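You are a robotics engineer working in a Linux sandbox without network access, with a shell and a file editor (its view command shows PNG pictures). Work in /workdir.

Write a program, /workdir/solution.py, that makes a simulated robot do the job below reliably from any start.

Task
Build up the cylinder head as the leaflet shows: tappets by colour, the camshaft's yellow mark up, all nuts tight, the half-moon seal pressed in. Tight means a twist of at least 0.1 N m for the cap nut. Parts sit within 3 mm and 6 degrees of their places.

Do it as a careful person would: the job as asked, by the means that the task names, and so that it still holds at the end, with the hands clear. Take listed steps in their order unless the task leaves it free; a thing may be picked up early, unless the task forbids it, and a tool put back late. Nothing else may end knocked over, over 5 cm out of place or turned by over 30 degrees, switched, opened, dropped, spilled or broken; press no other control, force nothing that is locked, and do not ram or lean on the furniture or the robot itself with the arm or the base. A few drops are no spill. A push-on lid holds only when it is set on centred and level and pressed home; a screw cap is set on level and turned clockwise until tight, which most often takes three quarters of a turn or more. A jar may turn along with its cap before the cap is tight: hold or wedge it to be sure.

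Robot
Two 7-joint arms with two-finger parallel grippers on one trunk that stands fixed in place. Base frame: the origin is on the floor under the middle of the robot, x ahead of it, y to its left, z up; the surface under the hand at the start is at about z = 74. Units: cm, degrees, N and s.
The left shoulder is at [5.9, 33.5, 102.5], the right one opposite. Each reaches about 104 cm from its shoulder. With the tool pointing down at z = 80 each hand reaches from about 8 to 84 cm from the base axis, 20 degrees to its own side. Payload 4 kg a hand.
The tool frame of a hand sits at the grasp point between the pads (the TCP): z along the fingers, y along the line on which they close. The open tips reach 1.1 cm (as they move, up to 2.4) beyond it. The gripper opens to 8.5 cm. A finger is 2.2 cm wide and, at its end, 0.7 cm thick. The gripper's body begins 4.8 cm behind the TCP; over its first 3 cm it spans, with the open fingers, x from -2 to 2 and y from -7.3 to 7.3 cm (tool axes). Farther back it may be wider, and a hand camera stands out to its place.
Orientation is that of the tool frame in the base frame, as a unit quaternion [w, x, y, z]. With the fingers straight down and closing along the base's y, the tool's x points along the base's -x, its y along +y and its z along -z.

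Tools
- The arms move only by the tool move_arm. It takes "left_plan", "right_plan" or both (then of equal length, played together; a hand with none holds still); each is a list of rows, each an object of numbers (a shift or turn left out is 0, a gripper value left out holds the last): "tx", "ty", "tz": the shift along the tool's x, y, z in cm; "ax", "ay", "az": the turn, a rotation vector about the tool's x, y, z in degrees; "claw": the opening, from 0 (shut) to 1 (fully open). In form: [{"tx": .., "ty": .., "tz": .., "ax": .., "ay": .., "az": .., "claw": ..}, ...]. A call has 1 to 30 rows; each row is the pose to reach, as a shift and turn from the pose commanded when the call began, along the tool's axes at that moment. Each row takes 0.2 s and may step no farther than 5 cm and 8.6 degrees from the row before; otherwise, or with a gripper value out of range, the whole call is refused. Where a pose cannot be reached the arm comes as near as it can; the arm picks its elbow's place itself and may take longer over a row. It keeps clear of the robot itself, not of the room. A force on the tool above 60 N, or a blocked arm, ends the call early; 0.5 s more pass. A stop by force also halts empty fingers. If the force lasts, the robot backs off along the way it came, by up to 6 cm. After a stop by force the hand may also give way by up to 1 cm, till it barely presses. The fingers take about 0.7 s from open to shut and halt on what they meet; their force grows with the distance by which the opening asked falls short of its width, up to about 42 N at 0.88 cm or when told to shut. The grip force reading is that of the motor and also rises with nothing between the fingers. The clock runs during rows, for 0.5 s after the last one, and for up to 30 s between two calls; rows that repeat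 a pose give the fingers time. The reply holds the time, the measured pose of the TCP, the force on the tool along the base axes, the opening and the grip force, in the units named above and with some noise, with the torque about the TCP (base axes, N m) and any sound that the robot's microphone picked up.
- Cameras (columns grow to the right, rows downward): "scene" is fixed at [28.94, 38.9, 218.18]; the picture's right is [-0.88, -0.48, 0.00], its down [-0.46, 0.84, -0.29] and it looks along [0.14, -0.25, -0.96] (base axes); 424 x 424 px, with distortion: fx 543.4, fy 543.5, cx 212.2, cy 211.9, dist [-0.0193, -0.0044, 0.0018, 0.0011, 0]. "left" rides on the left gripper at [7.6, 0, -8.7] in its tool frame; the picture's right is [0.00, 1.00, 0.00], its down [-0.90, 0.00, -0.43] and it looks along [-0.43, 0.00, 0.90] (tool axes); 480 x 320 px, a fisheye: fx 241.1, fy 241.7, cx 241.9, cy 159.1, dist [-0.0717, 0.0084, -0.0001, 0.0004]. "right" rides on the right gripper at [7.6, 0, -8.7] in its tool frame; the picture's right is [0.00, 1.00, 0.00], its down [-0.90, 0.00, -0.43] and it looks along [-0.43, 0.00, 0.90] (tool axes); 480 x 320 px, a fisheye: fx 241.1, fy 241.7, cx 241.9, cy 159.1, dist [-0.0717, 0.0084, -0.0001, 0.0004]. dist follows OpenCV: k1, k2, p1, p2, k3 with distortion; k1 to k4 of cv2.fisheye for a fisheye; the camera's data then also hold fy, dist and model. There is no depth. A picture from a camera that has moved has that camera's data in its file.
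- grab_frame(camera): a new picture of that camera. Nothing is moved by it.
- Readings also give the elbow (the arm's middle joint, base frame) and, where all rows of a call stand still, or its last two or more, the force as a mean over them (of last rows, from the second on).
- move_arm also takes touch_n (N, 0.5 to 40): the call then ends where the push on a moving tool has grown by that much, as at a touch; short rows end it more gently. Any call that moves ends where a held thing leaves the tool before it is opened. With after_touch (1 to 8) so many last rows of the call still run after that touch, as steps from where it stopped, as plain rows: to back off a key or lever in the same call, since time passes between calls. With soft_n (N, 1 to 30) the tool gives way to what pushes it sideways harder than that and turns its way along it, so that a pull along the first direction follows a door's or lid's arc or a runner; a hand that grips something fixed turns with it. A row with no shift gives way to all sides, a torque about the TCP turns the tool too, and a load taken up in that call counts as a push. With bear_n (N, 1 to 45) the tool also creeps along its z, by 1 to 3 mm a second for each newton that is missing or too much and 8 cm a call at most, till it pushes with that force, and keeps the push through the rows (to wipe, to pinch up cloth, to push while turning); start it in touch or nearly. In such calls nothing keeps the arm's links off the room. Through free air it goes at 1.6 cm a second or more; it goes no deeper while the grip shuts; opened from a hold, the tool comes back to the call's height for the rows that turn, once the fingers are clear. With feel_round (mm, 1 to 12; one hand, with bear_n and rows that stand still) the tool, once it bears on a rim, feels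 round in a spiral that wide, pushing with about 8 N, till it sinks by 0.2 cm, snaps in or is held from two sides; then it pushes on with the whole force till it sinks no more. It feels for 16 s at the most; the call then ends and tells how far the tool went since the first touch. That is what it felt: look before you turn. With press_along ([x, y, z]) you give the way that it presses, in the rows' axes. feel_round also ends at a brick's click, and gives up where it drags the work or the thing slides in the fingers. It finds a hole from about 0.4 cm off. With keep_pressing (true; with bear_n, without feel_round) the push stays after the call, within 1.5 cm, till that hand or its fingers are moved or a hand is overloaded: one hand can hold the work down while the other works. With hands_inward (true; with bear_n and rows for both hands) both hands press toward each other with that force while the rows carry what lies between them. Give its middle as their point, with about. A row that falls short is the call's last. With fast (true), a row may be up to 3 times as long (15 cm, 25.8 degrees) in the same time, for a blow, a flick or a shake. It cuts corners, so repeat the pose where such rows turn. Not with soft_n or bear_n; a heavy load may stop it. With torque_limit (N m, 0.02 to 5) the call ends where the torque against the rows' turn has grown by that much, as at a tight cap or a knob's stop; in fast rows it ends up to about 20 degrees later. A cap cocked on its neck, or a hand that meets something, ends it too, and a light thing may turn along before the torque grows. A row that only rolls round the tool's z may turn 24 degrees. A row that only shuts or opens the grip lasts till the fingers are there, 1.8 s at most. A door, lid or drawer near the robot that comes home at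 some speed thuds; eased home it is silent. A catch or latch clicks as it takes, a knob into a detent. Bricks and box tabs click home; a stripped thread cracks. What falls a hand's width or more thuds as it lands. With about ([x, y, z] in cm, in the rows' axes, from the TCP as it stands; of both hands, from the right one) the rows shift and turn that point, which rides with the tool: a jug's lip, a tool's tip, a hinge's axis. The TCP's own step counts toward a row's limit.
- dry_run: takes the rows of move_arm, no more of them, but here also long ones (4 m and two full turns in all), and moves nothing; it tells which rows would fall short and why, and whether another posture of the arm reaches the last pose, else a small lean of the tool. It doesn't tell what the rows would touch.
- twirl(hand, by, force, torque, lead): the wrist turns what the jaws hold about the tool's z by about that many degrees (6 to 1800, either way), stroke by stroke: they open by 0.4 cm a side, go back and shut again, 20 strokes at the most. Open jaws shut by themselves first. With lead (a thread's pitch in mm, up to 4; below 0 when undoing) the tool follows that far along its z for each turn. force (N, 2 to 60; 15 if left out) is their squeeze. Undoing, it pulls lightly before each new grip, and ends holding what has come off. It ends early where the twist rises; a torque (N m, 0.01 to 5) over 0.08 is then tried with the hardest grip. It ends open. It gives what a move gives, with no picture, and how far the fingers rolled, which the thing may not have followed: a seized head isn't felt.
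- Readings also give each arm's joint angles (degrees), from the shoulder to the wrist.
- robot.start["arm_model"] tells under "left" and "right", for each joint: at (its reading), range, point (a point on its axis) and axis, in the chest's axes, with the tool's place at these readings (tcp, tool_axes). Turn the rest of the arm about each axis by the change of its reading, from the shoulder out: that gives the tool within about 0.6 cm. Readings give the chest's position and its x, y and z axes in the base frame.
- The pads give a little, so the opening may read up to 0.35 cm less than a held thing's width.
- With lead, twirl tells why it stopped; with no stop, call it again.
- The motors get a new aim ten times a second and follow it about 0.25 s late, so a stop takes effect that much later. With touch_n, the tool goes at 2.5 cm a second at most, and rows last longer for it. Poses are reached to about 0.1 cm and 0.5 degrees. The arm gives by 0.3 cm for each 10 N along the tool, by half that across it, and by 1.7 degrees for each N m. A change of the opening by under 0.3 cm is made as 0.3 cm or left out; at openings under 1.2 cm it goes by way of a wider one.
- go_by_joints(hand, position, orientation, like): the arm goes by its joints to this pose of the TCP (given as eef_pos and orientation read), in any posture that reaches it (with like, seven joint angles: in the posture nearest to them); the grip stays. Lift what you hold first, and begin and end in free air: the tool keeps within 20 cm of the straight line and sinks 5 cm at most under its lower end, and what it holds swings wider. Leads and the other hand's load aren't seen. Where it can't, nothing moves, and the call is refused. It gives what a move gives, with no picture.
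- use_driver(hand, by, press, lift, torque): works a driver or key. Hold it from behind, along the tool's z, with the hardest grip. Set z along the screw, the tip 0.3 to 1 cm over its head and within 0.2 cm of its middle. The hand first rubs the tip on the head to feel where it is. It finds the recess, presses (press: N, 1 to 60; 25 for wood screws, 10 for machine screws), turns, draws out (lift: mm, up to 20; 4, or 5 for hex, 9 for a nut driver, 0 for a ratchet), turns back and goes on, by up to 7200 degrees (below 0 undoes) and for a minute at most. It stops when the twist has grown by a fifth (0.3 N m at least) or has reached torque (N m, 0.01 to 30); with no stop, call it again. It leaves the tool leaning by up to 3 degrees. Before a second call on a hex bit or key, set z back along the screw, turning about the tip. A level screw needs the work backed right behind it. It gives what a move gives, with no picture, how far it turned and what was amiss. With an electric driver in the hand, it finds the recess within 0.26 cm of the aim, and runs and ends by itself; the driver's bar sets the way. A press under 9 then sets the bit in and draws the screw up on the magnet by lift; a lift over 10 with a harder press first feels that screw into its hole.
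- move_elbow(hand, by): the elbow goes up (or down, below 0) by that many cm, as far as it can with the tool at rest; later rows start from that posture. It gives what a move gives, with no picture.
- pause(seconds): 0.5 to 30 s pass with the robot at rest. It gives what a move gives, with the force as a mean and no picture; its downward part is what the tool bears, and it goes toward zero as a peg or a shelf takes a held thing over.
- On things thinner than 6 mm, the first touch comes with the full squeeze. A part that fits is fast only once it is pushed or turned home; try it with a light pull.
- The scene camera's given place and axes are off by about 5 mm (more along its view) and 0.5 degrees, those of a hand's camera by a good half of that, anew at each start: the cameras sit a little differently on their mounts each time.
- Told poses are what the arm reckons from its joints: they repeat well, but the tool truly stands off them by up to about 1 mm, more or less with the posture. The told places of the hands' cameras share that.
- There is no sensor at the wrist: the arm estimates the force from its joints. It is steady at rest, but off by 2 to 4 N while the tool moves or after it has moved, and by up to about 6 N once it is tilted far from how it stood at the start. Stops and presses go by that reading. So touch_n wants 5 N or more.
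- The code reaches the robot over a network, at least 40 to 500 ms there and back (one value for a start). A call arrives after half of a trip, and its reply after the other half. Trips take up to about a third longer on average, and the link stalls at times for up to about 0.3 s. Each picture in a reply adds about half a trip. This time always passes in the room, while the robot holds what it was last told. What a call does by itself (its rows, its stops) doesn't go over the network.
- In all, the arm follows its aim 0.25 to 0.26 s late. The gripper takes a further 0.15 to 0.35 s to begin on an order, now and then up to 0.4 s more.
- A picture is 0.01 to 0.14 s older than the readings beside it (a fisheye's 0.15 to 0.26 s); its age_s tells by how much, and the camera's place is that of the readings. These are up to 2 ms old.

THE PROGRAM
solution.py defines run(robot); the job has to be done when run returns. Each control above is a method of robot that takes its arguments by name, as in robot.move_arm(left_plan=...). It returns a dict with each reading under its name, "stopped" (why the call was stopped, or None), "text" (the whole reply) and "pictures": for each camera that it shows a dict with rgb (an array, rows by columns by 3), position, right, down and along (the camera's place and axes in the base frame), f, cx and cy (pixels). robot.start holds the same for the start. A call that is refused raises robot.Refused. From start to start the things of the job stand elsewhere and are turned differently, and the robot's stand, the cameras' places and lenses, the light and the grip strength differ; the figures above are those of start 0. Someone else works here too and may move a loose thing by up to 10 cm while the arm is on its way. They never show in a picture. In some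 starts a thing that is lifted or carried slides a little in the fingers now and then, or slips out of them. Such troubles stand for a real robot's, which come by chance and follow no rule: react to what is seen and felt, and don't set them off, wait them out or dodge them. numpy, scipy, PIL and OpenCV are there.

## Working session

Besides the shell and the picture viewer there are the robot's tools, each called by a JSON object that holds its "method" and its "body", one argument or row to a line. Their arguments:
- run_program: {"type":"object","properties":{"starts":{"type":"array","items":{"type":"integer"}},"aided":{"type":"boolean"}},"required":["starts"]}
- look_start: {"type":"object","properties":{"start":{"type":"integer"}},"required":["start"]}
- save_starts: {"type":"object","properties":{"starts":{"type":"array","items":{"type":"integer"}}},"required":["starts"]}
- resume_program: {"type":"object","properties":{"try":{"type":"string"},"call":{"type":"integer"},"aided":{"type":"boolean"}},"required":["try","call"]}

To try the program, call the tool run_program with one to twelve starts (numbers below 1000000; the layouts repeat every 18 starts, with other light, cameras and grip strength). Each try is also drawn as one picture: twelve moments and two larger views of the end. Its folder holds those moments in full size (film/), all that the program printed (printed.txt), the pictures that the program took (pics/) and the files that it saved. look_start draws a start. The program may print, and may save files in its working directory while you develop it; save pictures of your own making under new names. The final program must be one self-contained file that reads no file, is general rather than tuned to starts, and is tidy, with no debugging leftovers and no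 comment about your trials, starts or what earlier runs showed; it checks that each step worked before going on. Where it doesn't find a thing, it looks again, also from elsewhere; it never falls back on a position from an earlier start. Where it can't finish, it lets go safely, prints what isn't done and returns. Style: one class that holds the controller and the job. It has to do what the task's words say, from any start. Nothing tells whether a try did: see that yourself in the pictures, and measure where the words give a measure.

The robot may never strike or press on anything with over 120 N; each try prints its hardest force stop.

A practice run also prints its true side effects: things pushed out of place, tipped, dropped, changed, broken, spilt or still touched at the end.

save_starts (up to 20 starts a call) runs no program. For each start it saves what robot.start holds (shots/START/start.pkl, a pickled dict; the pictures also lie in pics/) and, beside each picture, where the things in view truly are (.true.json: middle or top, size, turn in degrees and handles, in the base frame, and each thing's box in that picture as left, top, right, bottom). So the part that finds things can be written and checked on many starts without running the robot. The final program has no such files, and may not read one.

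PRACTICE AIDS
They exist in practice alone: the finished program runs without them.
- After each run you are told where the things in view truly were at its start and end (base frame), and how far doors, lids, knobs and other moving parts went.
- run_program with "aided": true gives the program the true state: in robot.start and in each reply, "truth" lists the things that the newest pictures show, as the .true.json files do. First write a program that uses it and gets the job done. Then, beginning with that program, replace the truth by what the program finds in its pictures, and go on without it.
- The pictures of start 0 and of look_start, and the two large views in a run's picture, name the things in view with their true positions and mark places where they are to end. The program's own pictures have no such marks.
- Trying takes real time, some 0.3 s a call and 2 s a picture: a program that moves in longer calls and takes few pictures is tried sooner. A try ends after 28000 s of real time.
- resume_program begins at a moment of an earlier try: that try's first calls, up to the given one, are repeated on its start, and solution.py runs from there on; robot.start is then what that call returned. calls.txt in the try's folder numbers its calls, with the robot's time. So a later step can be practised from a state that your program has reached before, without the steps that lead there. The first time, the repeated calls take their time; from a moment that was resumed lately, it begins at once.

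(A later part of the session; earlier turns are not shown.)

{"method": "run_program", "body": {
  "starts": [2,8,11,12]
}}

```text
start 2: the program ran to its end; ended at 51 s after 46 calls; force stops 0; side effects: none; picture: runs/008_start2/film.png
truly, at the start (base frame, cm): inlet tappet middle [86.7, 22.5, 75.3], turned -53.0 degrees; exhaust tappet middle [63.7, 45.4, 75.3], turned -32.0 degrees; inlet tappet middle [63.1, 23.3, 76.1], turned -98.0 degrees; exhaust tappet middle [85.8, 41.2, 75.3], turned 84.0 degrees; inlet tappet middle [69.4, 22.4, 76.1], turned -98.0 degrees; exhaust tappet middle [63.9, 28.5, 76.1], turned -95.0 degrees; camshaft middle [47.1, 0.4, 77.4], turned -98.0 degrees; bearing cap middle [67.0, -26.0, 75.0], turned -90.0 degrees; bearing cap middle [69.1, -37.8, 75.0], turned 7.0 degrees; bearing cap middle [38.9, -38.3, 75.0], turned -7.0 degrees; cap nut middle [58.6, -21.7, 74.7], turned -95.0 degrees; cap nut middle [43.1, -22.6, 74.7], turned 117.0 degrees; cap nut middle [60.8, -29.8, 74.7], turned -131.0 degrees; cap nut middle [48.1, -20.8, 74.7], turned 105.0 degrees; cap nut middle [48.9, -37.0, 74.7], turned -141.0 degrees; cap nut middle [50.3, -45.4, 74.7], turned -90.0 degrees
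truly, at the end (base frame, cm): inlet tappet middle [86.7, 22.5, 75.3], turned -53.0 degrees; exhaust tappet middle [63.7, 45.4, 75.3], turned -32.0 degrees; inlet tappet middle [63.1, 23.3, 76.1], turned -98.0 degrees; exhaust tappet middle [85.8, 41.2, 75.3], turned 84.0 degrees; inlet tappet middle [69.4, 22.4, 76.1], turned -98.0 degrees; exhaust tappet middle [63.9, 28.5, 76.1], turned -95.0 degrees; camshaft middle [47.1, 0.4, 77.4], turned -98.0 degrees; bearing cap middle [67.0, -26.0, 75.0], turned -90.0 degrees; bearing cap middle [69.1, -37.8, 75.0], turned 7.0 degrees; bearing cap middle [38.9, -38.3, 75.0], turned -7.0 degrees; cap nut middle [58.6, -21.7, 74.7], turned -95.0 degrees; cap nut middle [43.1, -22.6, 74.7], turned 117.0 degrees; cap nut middle [60.8, -29.8, 74.7], turned -131.0 degrees; cap nut middle [48.1, -20.8, 74.7], turned 105.0 degrees; cap nut middle [48.9, -37.0, 74.7], turned -141.0 degrees; cap nut middle [50.3, -45.4, 74.7], turned -90.0 degrees
[1-0] locate_head [] -> None
3 right 5.3 miss 0.15 0.28 roll 135.29 [5.6, 54.1, -43.6, 45.9, 34.2, 89.2, 120.1]
5 right 7.8 miss 0.18 0.46 roll 66.75 [23.8, 37.7, 10.3, 70.3, -6.9, 72.8, 72.0]
7 right 9.3 miss 0.11 0.45 roll 26.87 [28.6, 26.4, 10.5, 92.9, -24.6, 41.1, 44.2]
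9 right 11.0 miss 0.07 0.43 roll -33.91 [58.4, 47.0, 60.8, 71.9, -39.9, 83.0, -5.4]
11 right 13.1 miss 0.04 0.29 roll -116.85 [55.7, 57.7, 76.2, 61.5, -55.7, 94.4, -85.7]
[12-11] fit_mount [] -> [[0.09, 0.1, -0.15, -0.74, 0.1, -0.46], {origin=[62.6, -3.84, 0.0] yaw=-7.03}, 0.2]
13 right 15.3 miss 0.15 0.59 roll -29.58 [82.7, 5.9, 50.4, 107.3, 8.2, 45.7, -29.1]
15 right 17.7 miss 0.26 0.59 roll -25.65 [43.4, 40.9, 42.3, 59.0, -22.0, 63.7, -10.1]
17 right 19.7 miss 0.18 0.29 roll -13.56 [38.0, 25.6, 45.4, 85.3, -20.6, 51.1, 5.3]
19 right 21.8 miss 0.1 0.08 roll 0.0 [12.0, 33.8, 41.5, 71.3, -30.3, 58.4, 20.1]
21 right 23.3 miss 0.07 0.31 roll 0.0 [27.7, 5.1, 49.2, 108.2, -8.6, 43.0, 9.8]
23 right 25.4 miss 0.27 0.36 roll 0.0 [41.1, -3.8, 33.3, 114.9, 2.6, 42.7, -1.4]
26 left 30.6 miss 0.12 0.12 roll -134.97 [19.6, 59.7, -27.0, 26.9, 23.1, 95.8, 129.0]
28 left 32.3 miss 0.06 0.26 roll -66.2 [33.3, 45.4, 20.9, 56.6, -14.8, 80.1, 75.2]
30 left 34.6 miss 0.11 0.31 roll -26.28 [39.6, 32.6, 20.6, 83.4, -32.4, 47.7, 48.3]
32 left 36.4 miss 0.04 0.44 roll 33.6 [60.6, 55.7, 68.7, 58.7, -50.0, 91.9, -5.7]
34 left 38.8 miss 0.07 0.26 roll 116.26 [51.1, 64.0, 77.5, 40.1, -64.0, 102.4, -94.3]
[35-34] fit_mount [] -> [[0.11, 0.52, 0.46, 0.16, 0.1, -0.34], {origin=[62.56, -4.04, 0.0] yaw=-7.45}, 0.5]
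36 left 41.2 miss 0.11 0.5 roll 28.6 [80.9, 13.1, 51.1, 101.4, -2.1, 45.8, -19.1]
38 left 42.9 miss 0.19 0.7 roll 25.2 [44.4, 49.4, 41.0, 41.0, -24.6, 72.2, -12.8]
40 left 45.0 miss 0.24 0.34 roll 13.09 [37.8, 35.1, 41.8, 69.3, -24.9, 58.1, 5.3]
42 left 47.0 miss 0.17 0.37 roll 0.0 [12.0, 46.6, 36.1, 45.3, -31.3, 68.8, 13.4]
44 left 49.3 miss 0.12 0.4 roll 0.0 [24.4, 20.2, 44.5, 91.9, -23.3, 49.8, 20.4]
46 left 51.3 miss 0.17 0.44 roll 0.0 [45.0, 7.6, 37.8, 105.0, -9.0, 43.7, 9.2]
46.30246877670288

start 8: the program ran to its end; ended at 56 s after 46 calls; force stops 0; side effects: none; picture: runs/008_start8/film.png
truly, at the start (base frame, cm): inlet tappet middle [52.4, 46.4, 76.1], turned -77.0 degrees; exhaust tappet middle [29.2, 43.8, 75.3], turned 27.0 degrees; inlet tappet middle [53.9, 32.0, 75.3], turned 70.0 degrees; exhaust tappet middle [51.2, 51.7, 76.1], turned -77.0 degrees; inlet tappet middle [62.8, 43.7, 75.3], turned 38.0 degrees; exhaust tappet middle [46.4, 45.1, 76.1], turned -56.0 degrees; camshaft middle [40.2, 12.6, 77.4], turned -77.0 degrees; bearing cap middle [59.5, -36.0, 75.0], turned -1.0 degrees; bearing cap middle [65.1, -10.1, 75.0], turned -35.0 degrees; bearing cap middle [42.1, -14.7, 75.0], turned 125.0 degrees; cap nut middle [67.9, -3.4, 74.7], turned 3.0 degrees; cap nut middle [49.8, -12.5, 74.7], turned -69.0 degrees; cap nut middle [48.1, -8.5, 74.7], turned -107.0 degrees; cap nut middle [57.2, -13.0, 74.7], turned -30.0 degrees; cap nut middle [79.1, -20.5, 74.7], turned -33.0 degrees; cap nut middle [56.3, -5.7, 74.7], turned -115.0 degrees
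truly, at the end (base frame, cm): inlet tappet middle [52.4, 46.4, 76.1], turned -77.0 degrees; exhaust tappet middle [29.2, 43.8, 75.3], turned 27.0 degrees; inlet tappet middle [53.9, 32.0, 75.3], turned 70.0 degrees; exhaust tappet middle [51.2, 51.7, 76.1], turned -77.0 degrees; inlet tappet middle [62.8, 43.7, 75.3], turned 38.0 degrees; exhaust tappet middle [46.4, 45.1, 76.1], turned -56.0 degrees; camshaft middle [40.2, 12.6, 77.4], turned -77.0 degrees; bearing cap middle [59.5, -36.0, 75.0], turned -1.0 degrees; bearing cap middle [65.1, -10.1, 75.0], turned -35.0 degrees; bearing cap middle [42.1, -14.7, 75.0], turned 125.0 degrees; cap nut middle [67.9, -3.4, 74.7], turned 3.0 degrees; cap nut middle [49.8, -12.5, 74.7], turned -69.0 degrees; cap nut middle [48.1, -8.5, 74.7], turned -107.0 degrees; cap nut middle [57.2, -13.0, 74.7], turned -30.0 degrees; cap nut middle [79.1, -20.5, 74.7], turned -33.0 degrees; cap nut middle [56.3, -5.7, 74.7], turned -115.0 degrees
[1-0] locate_head [] -> None
3 right 4.5 miss 0.09 0.26 roll 135.0 [35.6, 57.6, 1.7, 28.0, -1.7, 94.5, 136.1]
5 right 6.8 miss 0.11 0.26 roll 66.14 [47.6, 48.2, 32.2, 54.0, -23.4, 82.9, 79.4]
7 right 8.7 miss 0.07 0.19 roll 26.17 [56.4, 35.5, 32.4, 81.1, -40.6, 51.8, 53.0]
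9 right 11.1 miss 0.03 0.22 roll -33.56 [65.0, 52.1, 53.1, 55.1, -39.1, 88.0, -12.0]
11 right 13.7 miss 0.04 0.26 roll -116.25 [58.9, 60.9, 63.5, 38.3, -52.3, 98.1, -97.8]
[12-11] fit_mount [] -> [[-0.07, -0.04, -0.13, -0.41, 0.23, 0.0], {origin=[56.31, 13.94, 0.0] yaw=12.62}, 0.25]
13 right 16.3 miss 0.1 0.48 roll -28.43 [78.7, 12.9, 34.9, 99.0, 2.9, 46.5, -23.9]
15 right 18.4 miss 0.28 0.34 roll -25.18 [50.1, 49.0, 30.8, 38.8, -16.1, 71.8, -15.8]
17 right 20.9 miss 0.11 0.38 roll -13.15 [43.2, 31.8, 31.2, 71.5, -15.5, 55.1, -0.6]
19 right 22.6 miss 0.14 0.24 roll 0.0 [19.4, 42.1, 26.7, 52.2, -22.7, 64.1, 11.6]
21 right 25.1 miss 0.14 0.24 roll 0.0 [28.1, 14.7, 32.2, 96.3, -13.5, 46.3, 12.2]
23 right 26.8 miss 0.14 0.36 roll 0.0 [43.2, 5.9, 21.8, 105.7, -4.5, 43.4, 5.3]
26 left 32.5 miss 0.14 0.25 roll -136.27 [155.7, -57.7, 96.9, 75.0, 57.1, 92.5, 98.4]
28 left 35.5 miss 0.14 0.07 roll -68.2 [148.1, -43.1, 109.0, 91.9, 41.8, 75.8, 32.8]
30 left 37.3 miss 0.13 0.37 roll -28.76 [141.5, -30.1, 109.7, 110.2, 34.0, 38.1, -4.4]
32 left 39.3 miss 0.16 0.3 roll 34.76 [170.7, -31.9, 132.4, 92.3, 25.2, 66.8, -55.4]
34 left 41.8 miss 0.06 0.24 roll 118.18 [175.4, -35.6, 140.5, 82.9, 23.4, 69.8, -135.0]
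[35-34] fit_mount [] -> [[0.27, -0.05, -0.14, 0.05, -0.51, 0.51], {origin=[56.26, 13.96, 0.0] yaw=12.0}, 0.25]
36 left 44.8 miss 0.15 0.13 roll 34.08 [110.3, -21.3, 55.3, 120.4, 43.5, 62.3, -70.8]
38 left 47.8 miss 0.17 0.31 roll 26.92 [157.7, -38.4, 109.3, 82.6, 58.4, 70.6, -61.0]
40 left 49.4 miss 0.16 0.41 roll 14.44 [119.5, -29.9, 95.1, 101.5, 51.4, 60.8, -54.2]
42 left 51.8 miss 0.19 0.23 roll 0.0 [113.5, -40.6, 101.3, 86.2, 55.7, 65.2, -39.0]
44 left 54.4 miss 0.13 0.37 roll 0.0 [67.1, -29.3, 69.0, 115.3, 46.7, 59.2, -46.9]
46 left 56.0 miss 0.17 0.21 roll 0.0 [70.2, -29.9, 44.0, 125.0, 39.8, 59.6, -47.4]
48.63718104362488

start 11: the program ran to its end; ended at 62 s after 48 calls; force stops 0; side effects: none; picture: runs/008_start11/film.png
truly, at the start (base frame, cm): inlet tappet middle [68.1, 14.0, 76.1], turned -98.0 degrees; exhaust tappet middle [44.1, 18.4, 75.3], turned -165.0 degrees; inlet tappet middle [51.4, 0.9, 75.3], turned -58.0 degrees; exhaust tappet middle [68.9, 19.4, 76.1], turned -98.0 degrees; inlet tappet middle [83.9, -2.8, 75.3], turned 32.0 degrees; exhaust tappet middle [61.8, 14.6, 76.1], turned -96.0 degrees; camshaft middle [38.9, -23.6, 75.9], turned -89.0 degrees; bearing cap middle [69.6, -16.0, 75.0], turned -4.0 degrees; bearing cap middle [37.5, -48.3, 75.0], turned 4.0 degrees; bearing cap middle [58.6, -63.4, 75.0], turned 153.0 degrees; cap nut middle [64.9, -37.5, 74.7], turned 78.0 degrees; cap nut middle [57.4, -38.2, 74.7], turned -51.0 degrees; cap nut middle [50.7, -40.6, 74.7], turned -1.0 degrees; cap nut middle [61.4, -43.1, 74.7], turned -83.0 degrees; cap nut middle [50.2, -48.7, 74.7], turned 71.0 degrees; cap nut middle [45.4, -53.5, 74.7], turned 104.0 degrees
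truly, at the end (base frame, cm): inlet tappet middle [68.1, 14.0, 76.1], turned -98.0 degrees; exhaust tappet middle [44.1, 18.4, 75.3], turned -165.0 degrees; inlet tappet middle [51.4, 0.9, 75.3], turned -58.0 degrees; exhaust tappet middle [68.9, 19.4, 76.1], turned -98.0 degrees; inlet tappet middle [83.9, -2.8, 75.3], turned 32.0 degrees; exhaust tappet middle [61.8, 14.6, 76.1], turned -96.0 degrees; camshaft middle [38.9, -23.6, 75.9], turned -89.0 degrees; bearing cap middle [69.6, -16.0, 75.0], turned -4.0 degrees; bearing cap middle [37.5, -48.3, 75.0], turned 4.0 degrees; bearing cap middle [58.6, -63.4, 75.0], turned 153.0 degrees; cap nut middle [64.9, -37.5, 74.7], turned 78.0 degrees; cap nut middle [57.4, -38.2, 74.7], turned -51.0 degrees; cap nut middle [50.7, -40.6, 74.7], turned -1.0 degrees; cap nut middle [61.4, -43.1, 74.7], turned -83.0 degrees; cap nut middle [50.2, -48.7, 74.7], turned 71.0 degrees; cap nut middle [45.4, -53.5, 74.7], turned 104.0 degrees
[1-0] locate_head [] -> None
5 right 11.0 miss 0.06 0.23 roll 135.88 [-19.6, 51.9, -61.7, 64.0, 44.0, 86.1, 109.1]
7 right 13.0 miss 0.07 0.26 roll 67.63 [-0.2, 30.1, -7.2, 83.8, 3.9, 66.2, 64.8]
9 right 14.6 miss 0.04 0.06 roll 28.12 [1.3, 19.1, -8.2, 104.5, -15.4, 35.4, 39.1]
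11 right 16.7 miss 0.04 0.34 roll -34.44 [41.1, 32.0, 37.8, 86.2, -20.1, 68.5, -16.2]
13 right 19.1 miss 0.1 0.18 roll -117.54 [43.3, 45.1, 58.5, 74.1, -37.8, 80.5, -89.5]
[14-13] fit_mount [] -> [[-0.42, -0.18, -0.59, -0.26, 0.26, -0.24], {origin=[60.3, -17.81, 0.0] yaw=-7.96}, 0.2]
15 right 21.6 miss 0.09 0.33 roll -32.38 [67.6, -6.8, 39.5, 116.6, 23.9, 49.3, -46.5]
17 right 24.3 miss 0.08 0.18 roll -26.35 [37.0, 31.8, 39.6, 74.0, -14.6, 56.0, -11.9]
19 right 26.7 miss 0.16 0.5 roll -13.8 [23.4, 21.6, 40.2, 89.3, -14.3, 49.2, 0.5]
21 right 28.4 miss 0.12 0.26 roll 0.0 [-3.8, 34.4, 36.0, 68.6, -27.5, 58.4, 17.9]
23 right 30.9 miss 0.11 0.18 roll 0.0 [4.7, 9.8, 43.8, 103.1, -12.7, 44.7, 12.2]
25 right 32.5 miss 0.05 0.3 roll 0.0 [20.0, -7.2, 28.0, 117.6, 6.7, 43.4, -5.9]
28 left 37.8 miss 0.46 0.58 roll -134.97 [36.0, 59.2, -1.8, 25.6, 1.7, 95.7, 135.2]
30 left 40.9 miss 0.17 0.12 roll -65.64 [41.6, 57.8, 25.5, 31.0, -21.5, 93.5, 72.9]
32 left 42.9 miss 0.06 0.12 roll -25.56 [52.3, 42.5, 28.4, 66.8, -38.0, 56.6, 46.8]
34 left 45.1 miss 0.03 0.31 roll 33.26 [55.1, 59.1, 42.5, 32.3, -35.5, 95.5, -21.7]
36 left 47.7 miss 0.07 0.48 roll 116.14 [56.5, 60.9, 55.8, 33.2, -47.3, 97.8, -100.8]
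[37-36] fit_mount [] -> [[-0.14, -0.2, 0.19, -0.12, 0.47, 0.66], {origin=[60.35, -17.92, 0.0] yaw=-8.63}, 0.53]
38 left 50.2 miss 0.07 0.48 roll 27.34 [65.9, 19.8, 20.9, 88.2, 4.0, 49.6, -24.8]
40 left 52.5 miss 0.05 0.55 roll 25.02 [45.2, 52.7, 18.7, 28.9, -6.7, 75.8, -20.4]
42 left 55.0 miss 0.02 0.28 roll 12.95 [35.6, 36.2, 18.2, 61.3, -8.3, 58.8, -5.7]
44 left 56.7 miss 0.15 0.21 roll 0.0 [15.6, 44.6, 15.4, 45.1, -13.4, 66.0, 6.5]
46 left 58.7 miss 0.24 0.4 roll 0.0 [21.4, 15.3, 19.2, 94.5, -9.1, 45.5, 7.9]
48 left 61.1 miss 0.31 0.25 roll 0.0 [34.5, 11.1, 9.8, 99.3, -3.9, 44.4, 4.5]
53.085628032684326

start 12: the program ran to its end; ended at 52 s after 46 calls; force stops 0; side effects: none; picture: runs/008_start12/film.png
truly, at the start (base frame, cm): inlet tappet middle [67.2, 32.7, 75.3], turned -40.0 degrees; exhaust tappet middle [47.7, 40.2, 76.1], turned -95.0 degrees; inlet tappet middle [53.3, 20.7, 75.3], turned 17.0 degrees; exhaust tappet middle [54.0, 39.7, 76.1], turned -95.0 degrees; inlet tappet middle [64.3, 13.9, 75.3], turned 45.0 degrees; exhaust tappet middle [47.2, 34.7, 76.1], turned -95.0 degrees; camshaft middle [25.8, 7.7, 75.9], turned -92.0 degrees; bearing cap middle [58.4, -3.6, 75.0], turned 173.0 degrees; bearing cap middle [27.4, -33.9, 75.0], turned 62.0 degrees; bearing cap middle [30.8, -14.9, 75.0], turned 61.0 degrees; cap nut middle [46.8, -19.0, 74.7], turned -143.0 degrees; cap nut middle [51.9, -18.9, 74.7], turned -146.0 degrees; cap nut middle [43.7, -26.8, 74.7], turned -20.0 degrees; cap nut middle [41.0, -21.3, 74.7], turned 180.0 degrees; cap nut middle [41.1, -17.7, 74.7], turned 178.0 degrees; cap nut middle [24.7, -22.2, 74.7], turned 147.0 degrees
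truly, at the end (base frame, cm): inlet tappet middle [67.2, 32.7, 75.3], turned -40.0 degrees; exhaust tappet middle [47.7, 40.2, 76.1], turned -95.0 degrees; inlet tappet middle [53.3, 20.7, 75.3], turned 17.0 degrees; exhaust tappet middle [54.0, 39.7, 76.1], turned -95.0 degrees; inlet tappet middle [64.3, 13.9, 75.3], turned 45.0 degrees; exhaust tappet middle [47.2, 34.7, 76.1], turned -95.0 degrees; camshaft middle [25.8, 7.7, 75.9], turned -92.0 degrees; bearing cap middle [58.4, -3.6, 75.0], turned 173.0 degrees; bearing cap middle [27.4, -33.9, 75.0], turned 62.0 degrees; bearing cap middle [30.8, -14.9, 75.0], turned 61.0 degrees; cap nut middle [46.8, -19.0, 74.7], turned -143.0 degrees; cap nut middle [51.9, -18.9, 74.7], turned -146.0 degrees; cap nut middle [43.7, -26.8, 74.7], turned -20.0 degrees; cap nut middle [41.0, -21.3, 74.7], turned 180.0 degrees; cap nut middle [41.1, -17.7, 74.7], turned 178.0 degrees; cap nut middle [24.7, -22.2, 74.7], turned 147.0 degrees
[1-0] locate_head [] -> None
3 right 5.4 miss 0.11 0.15 roll 136.16 [15.2, 38.6, -32.2, 72.2, 20.3, 74.6, 122.0]
5 right 7.8 miss 0.14 0.37 roll 68.03 [40.2, 26.8, 15.1, 89.9, -7.5, 64.6, 75.6]
7 right 9.3 miss 0.1 0.32 roll 28.39 [44.0, 16.4, 13.9, 108.3, -27.9, 36.7, 50.5]
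9 right 11.1 miss 0.07 0.52 roll -34.65 [78.1, 33.6, 56.0, 92.0, -28.9, 70.2, -7.9]
11 right 13.1 miss 0.07 0.32 roll -118.16 [80.9, 47.2, 75.9, 85.4, -46.1, 82.8, -79.2]
[12-11] fit_mount [] -> [[-0.11, -0.5, -0.21, -1.69, 0.03, -0.68], {origin=[47.76, 2.09, 0.0] yaw=-4.23}, 0.73]
13 right 15.8 miss 0.14 0.3 roll -32.87 [163.9, 17.3, 127.8, 118.6, -11.7, 47.4, -6.1]
15 right 19.6 miss 0.08 0.13 roll -26.96 [73.8, 30.4, 61.0, 85.0, -25.7, 54.7, -2.1]
17 right 21.6 miss 0.08 0.18 roll -14.91 [81.3, 10.7, 74.7, 107.4, -11.8, 44.7, 1.5]
19 right 22.9 miss 0.14 0.13 roll 0.0 [41.2, 19.4, 64.6, 98.6, -30.3, 50.6, 27.6]
21 right 25.8 miss 0.14 0.43 roll -0.0 [47.8, -24.4, 39.8, 125.1, 31.0, 52.7, -35.0]
23 right 27.8 miss 0.06 0.62 roll 0.0 [64.2, -25.4, 26.4, 127.7, 22.6, 52.5, -26.6]
26 left 32.0 miss 0.3 0.54 roll -136.36 [-4.7, 48.9, -67.2, 76.1, 44.7, 83.1, 103.6]
28 left 34.4 miss 0.09 0.47 roll -68.34 [15.1, 24.8, -13.9, 93.3, 6.0, 62.7, 63.6]
30 left 35.9 miss 0.06 0.33 roll -28.96 [16.3, 14.3, -14.9, 111.8, -13.9, 32.8, 38.1]
32 left 37.7 miss 0.04 0.51 roll 34.84 [60.8, 24.8, 31.0, 95.8, -14.3, 63.0, -20.8]
34 left 39.7 miss 0.06 0.18 roll 118.29 [68.3, 36.2, 53.7, 86.6, -29.9, 72.5, -92.3]
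[35-34] fit_mount [] -> [[-0.19, -0.06, 0.47, -0.56, 0.33, 0.24], {origin=[47.78, 2.02, 0.0] yaw=-4.81}, 0.46]
36 left 41.9 miss 0.11 0.64 roll 34.52 [94.0, -14.1, 33.7, 121.4, 30.8, 54.6, -56.9]
38 left 44.4 miss 0.17 0.42 roll 27.01 [63.1, 24.9, 43.9, 85.6, -11.7, 51.7, -13.1]
40 left 46.4 miss 0.07 0.2 roll 14.48 [55.3, 11.6, 50.4, 102.5, -8.0, 44.7, -3.1]
42 left 47.8 miss 0.15 0.34 roll 0.0 [22.0, 24.5, 44.4, 86.5, -26.8, 52.3, 21.3]
44 left 49.4 miss 0.07 0.42 roll 0.0 [32.9, -6.6, 46.8, 116.2, 8.5, 42.6, -6.9]
46 left 51.4 miss 0.13 0.59 roll 0.0 [41.7, -19.2, 23.3, 125.1, 14.5, 48.5, -16.0]
47.07412910461426
```

```bash
cd /workdir; ls runs; cat runs/*_start11/printed.txt | cut -c1-170; grep -h fit_mount runs/0{08,09,10,11}*/printed.txt;  tail -qn1 runs/0{08,09,10,11}*/printed.txt
```

```text
002_start12
003_start0
004_start0
005_start0
006_start0
007_start0
008_start11
008_start12
008_start2
008_start8
[1-0] locate_head [] -> None
5 right 11.0 miss 0.06 0.23 roll 135.88 [-19.6, 51.9, -61.7, 64.0, 44.0, 86.1, 109.1]
7 right 13.0 miss 0.07 0.26 roll 67.63 [-0.2, 30.1, -7.2, 83.8, 3.9, 66.2, 64.8]
9 right 14.6 miss 0.04 0.06 roll 28.12 [1.3, 19.1, -8.2, 104.5, -15.4, 35.4, 39.1]
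11 right 16.7 miss 0.04 0.34 roll -34.44 [41.1, 32.0, 37.8, 86.2, -20.1, 68.5, -16.2]
13 right 19.1 miss 0.1 0.18 roll -117.54 [43.3, 45.1, 58.5, 74.1, -37.8, 80.5, -89.5]
[14-13] fit_mount [] -> [[-0.42, -0.18, -0.59, -0.26, 0.26, -0.24], {origin=[60.3, -17.81, 0.0] yaw=-7.96}, 0.2]
15 right 21.6 miss 0.09 0.33 roll -32.38 [67.6, -6.8, 39.5, 116.6, 23.9, 49.3, -46.5]
17 right 24.3 miss 0.08 0.18 roll -26.35 [37.0, 31.8, 39.6, 74.0, -14.6, 56.0, -11.9]
19 right 26.7 miss 0.16 0.5 roll -13.8 [23.4, 21.6, 40.2, 89.3, -14.3, 49.2, 0.5]
21 right 28.4 miss 0.12 0.26 roll 0.0 [-3.8, 34.4, 36.0, 68.6, -27.5, 58.4, 17.9]
23 right 30.9 miss 0.11 0.18 roll 0.0 [4.7, 9.8, 43.8, 103.1, -12.7, 44.7, 12.2]
25 right 32.5 miss 0.05 0.3 roll 0.0 [20.0, -7.2, 28.0, 117.6, 6.7, 43.4, -5.9]
28 left 37.8 miss 0.46 0.58 roll -134.97 [36.0, 59.2, -1.8, 25.6, 1.7, 95.7, 135.2]
30 left 40.9 miss 0.17 0.12 roll -65.64 [41.6, 57.8, 25.5, 31.0, -21.5, 93.5, 72.9]
32 left 42.9 miss 0.06 0.12 roll -25.56 [52.3, 42.5, 28.4, 66.8, -38.0, 56.6, 46.8]
34 left 45.1 miss 0.03 0.31 roll 33.26 [55.1, 59.1, 42.5, 32.3, -35.5, 95.5, -21.7]
36 left 47.7 miss 0.07 0.48 roll 116.14 [56.5, 60.9, 55.8, 33.2, -47.3, 97.8, -100.8]
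[37-36] fit_mount [] -> [[-0.14, -0.2, 0.19, -0.12, 0.47, 0.66], {origin=[60.35, -17.92, 0.0] yaw=-8.63}, 0.53]
38 left 50.2 miss 0.07 0.48 roll 27.34 [65.9, 19.8, 20.9, 88.2, 4.0, 49.6, -24.8]
40 left 52.5 miss 0.05 0.55 roll 25.02 [45.2, 52.7, 18.7, 28.9, -6.7, 75.8, -20.4]
42 left 55.0 miss 0.02 0.28 roll 12.95 [35.6, 36.2, 18.2, 61.3, -8.3, 58.8, -5.7]
44 left 56.7 miss 0.15 0.21 roll 0.0 [15.6, 44.6, 15.4, 45.1, -13.4, 66.0, 6.5]
46 left 58.7 miss 0.24 0.4 roll 0.0 [21.4, 15.3, 19.2, 94.5, -9.1, 45.5, 7.9]
48 left 61.1 miss 0.31 0.25 roll 0.0 [34.5, 11.1, 9.8, 99.3, -3.9, 44.4, 4.5]
53.085628032684326
[14-13] fit_mount [] -> [[-0.42, -0.18, -0.59, -0.26, 0.26, -0.24], {origin=[60.3, -17.81, 0.0] yaw=-7.96}, 0.2]
[37-36] fit_mount [] -> [[-0.14, -0.2, 0.19, -0.12, 0.47, 0.66], {origin=[60.35, -17.92, 0.0] yaw=-8.63}, 0.53]
[12-11] fit_mount [] -> [[-0.11, -0.5, -0.21, -1.69, 0.03, -0.68], {origin=[47.76, 2.09, 0.0] yaw=-4.23}, 0.73]
[35-34] fit_mount [] -> [[-0.19, -0.06, 0.47, -0.56, 0.33, 0.24], {origin=[47.78, 2.02, 0.0] yaw=-4.81}, 0.46]
[12-11] fit_mount [] -> [[0.09, 0.1, -0.15, -0.74, 0.1, -0.46], {origin=[62.6, -3.84, 0.0] yaw=-7.03}, 0.2]
[35-34] fit_mount [] -> [[0.11, 0.52, 0.46, 0.16, 0.1, -0.34], {origin=[62.56, -4.04, 0.0] yaw=-7.45}, 0.5]
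[12-11] fit_mount [] -> [[-0.07, -0.04, -0.13, -0.41, 0.23, 0.0], {origin=[56.31, 13.94, 0.0] yaw=12.62}, 0.25]
[35-34] fit_mount [] -> [[0.27, -0.05, -0.14, 0.05, -0.51, 0.51], {origin=[56.26, 13.96, 0.0] yaw=12.0}, 0.25]
53.085628032684326
47.07412910461426
46.30246877670288
48.63718104362488grep: runs/009*/printed.txt: No such file or directory
grep: runs/010*/printed.txt: No such file or directory
grep: runs/011*/printed.txt: No such file or directory
tail: cannot open 'runs/009*/printed.txt' for reading: No such file or directory
tail: cannot open 'runs/010*/printed.txt' for reading: No such file or directory
tail: cannot open 'runs/011*/printed.txt' for reading: No such file or directory
```

```bash
cd /workdir && ls && cat p1_geom.py
```

```text
a1.py
a2.py
a3.py
a4.py
a5.py
a6.py
a7.py
base.py
crops.py
dev.py
e1.py
e2.py
e3.py
e4.py
e5.py
geo.py
mont.py
p1_geom.py
p2_vision.py
p3_robot.py
pics
runs
shots
solution.py
start0
t1.py
truth.py
v
"""Builds up a cylinder head: tappets, camshaft, bearing caps, cap nuts and half-moon seal.

Units are cm, degrees and N. The head's frame has u along the camshaft toward its flange, v across
it away from the robot and z up from the floor. A tool's heading is the direction of its x axis,
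the side on which its camera sits.
"""
from itertools import combinations, product
from types import SimpleNamespace as Record

import cv2
import numpy as np
from scipy.ndimage import gaussian_filter1d
from scipy.optimize import least_squares
from scipy.spatial.transform import Rotation

UP = np.array([0., 0., 1.])
HANDS = ("left", "right")
SIDE = {"left": 1., "right": -1.}

# The robot.
FULL_OPENING = 8.5
WRIST_TO_TCP = 30.95
ARM_REACH = (30., 72.3)
CAMERA_IN_TOOL = np.array([7.6, 0., -8.6])
CAMERA_TILT = 25.5
TRAVEL_Z = 95.

# The head.
TABLE_Z, FLOOR_Z, BORE_Z, RIM_Z, STUD_Z = 74., 81.8, 80.1, 84.2, 87.85
HEAD_HALF = (16., 6.4)
SADDLES = (-8.8, 0., 8.8)
BORES = [(u + du, colour) for u in SADDLES for du, colour in ((-2.6, "red"), (2.6, "blue"))]
DOT_V, DOT_RADIUS = -2.8, .5
STUD_V = 2.45
NOTCH_U = -15.6


# ---------------------------------------------------------------- geometry

def wrap(angle, period=360.):
    return (angle + period / 2) % period - period / 2


def unit(angle):
    return np.array([np.cos(np.radians(angle)), np.sin(np.radians(angle)), 0.])


def bearing(vector):
    return float(np.degrees(np.arctan2(vector[1], vector[0])))


def turn(vector):
    return Rotation.from_rotvec(vector, degrees=True).as_matrix()


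def turn_of(matrix):
    return Rotation.from_matrix(matrix).as_rotvec(degrees=True)


def at_height(point, z):
    return np.array([point[0], point[1], z], float)


def flat_distance(a, b):
    return float(np.hypot(a[0] - b[0], a[1] - b[1]))


def tool_axes(heading, tilt=0., lean=0.):
    """A tool that points down. Tilt swings the fingers toward the heading, lean across it."""
    return turn(UP * heading) @ np.diag([1., -1., -1.]) @ turn([0, tilt, 0]) @ turn([lean, 0, 0])


def heading_and_swing(axes):
    """Splits a tool's axes into its heading and the turn that swings it off the vertical."""
    normal = np.cross(-UP, axes[:, 2])
    size = np.linalg.norm(normal)
    swing = normal / max(size, 1e-9) * np.degrees(np.arctan2(size, -axes[2, 2]))
    return bearing(turn(-swing) @ axes[:, 0]), swing


def tip_reach(opening):
    """How far the finger tips stand beyond the TCP."""
    return float(np.sqrt(5.71 ** 2 - (opening / 2 - .55) ** 2) - 3.26)


def on_head(head, u, v, z):
    return head.origin + u * unit(head.yaw + 90) + v * unit(head.yaw) + z * UP


def head_coordinates(head, point):
    offset = np.asarray(point) - head.origin
    return offset @ unit(head.yaw + 90), offset @ unit(head.yaw)


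# ---------------------------------------------------------------- cameras

def make_view(picture, mount=np.zeros(6), balance=np.ones(3)):
    """A fisheye picture with its colours balanced and its told pose corrected by `mount`."""
    left, _, right = np.linalg.svd(np.array([picture[k] for k in ("right", "down", "along")], float).T)
    told = Record(place=np.array(picture["position"], float), axes=left @ right)
    view = Record(told=told, rgb=picture["rgb"].astype(np.float32) * balance.astype(np.float32),
                  focal=np.array([picture["f"], picture["fy"]]), middle=np.array([picture["cx"], picture["cy"]]),
                  dist=np.array(picture["dist"], float))
    return remounted(view, mount)


def remounted(view, mount):
    told = view.told
    return Record(**{**vars(view), "place": told.place + told.axes @ mount[:3], "axes": told.axes @ turn(mount[3:])})


def distortion(view, angle):
    return 1 + angle ** 2 * np.polyval(view.dist[::-1], angle ** 2)


def project(view, points):
    local = (np.asarray(points, float) - view.place) @ view.axes
    off_axis = np.hypot(local[..., 0], local[..., 1]) + 1e-12
    angle = np.arctan2(off_axis, local[..., 2])
    return local[..., :2] * (angle * distortion(view, angle) / off_axis)[..., None] * view.focal + view.middle


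def rays(view, pixels):
    plane = (np.asarray(pixels, float) - view.middle) / view.focal
    bent = np.hypot(plane[..., 0], plane[..., 1]) + 1e-12
    angle = bent
    for _ in range(10):
        angle = bent / distortion(view, angle)
    return np.concatenate([plane * (np.sin(angle) / bent)[..., None], np.cos(angle)[..., None]], -1) @ view.axes.T


def slide_to_height(view, point, z):
    """The point at height z that the camera sees in line with this one."""
    ray = np.asarray(point) - view.place
    return view.place + ray * ((z - view.place[2]) / ray[..., 2])[..., None]


def sample(view, points):
    pixels = project(view, points).astype(np.float32)
    return cv2.remap(view.rgb, pixels[..., 0], pixels[..., 1], cv2.INTER_CUBIC)


def in_picture(view, points, margin=4):
    """Whether points fall on the usable part of the picture, clear of the gripper's body."""
    pixels = project(view, points)
    x, y = np.abs(pixels[..., 0] - view.middle[0]), pixels[..., 1]
    body = (y > 296) | ((y > 240) & (x > 62) & (x < 205))
    return (y > margin) & (np.hypot(x, y - view.middle[1]) < 236 - margin) & ~body


def crossing(sights):
    """The point nearest to the lines of sight, each given as (camera place, point seen)."""
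    normal, total = np.zeros((3, 3)), np.zeros(3)
    for place, point in sights:
        ray = (point - place) / np.linalg.norm(point - place)
        across = np.eye(3) - np.outer(ray, ray)
        normal += across
        total += across @ place
    return np.linalg.lstsq(normal, total, rcond=None)[0]


def plan_view(view, centre, half, scale):
    """The picture as seen from straight above, true to scale on the level plane through `centre`."""
    steps = np.arange(-half, half, 1 / scale)
    x, y = np.meshgrid(steps, steps)
    points = np.stack([x, y, 0 * x], -1) + centre
    return Record(rgb=sample(view, points), points=points, valid=in_picture(view, points), scale=scale)
```

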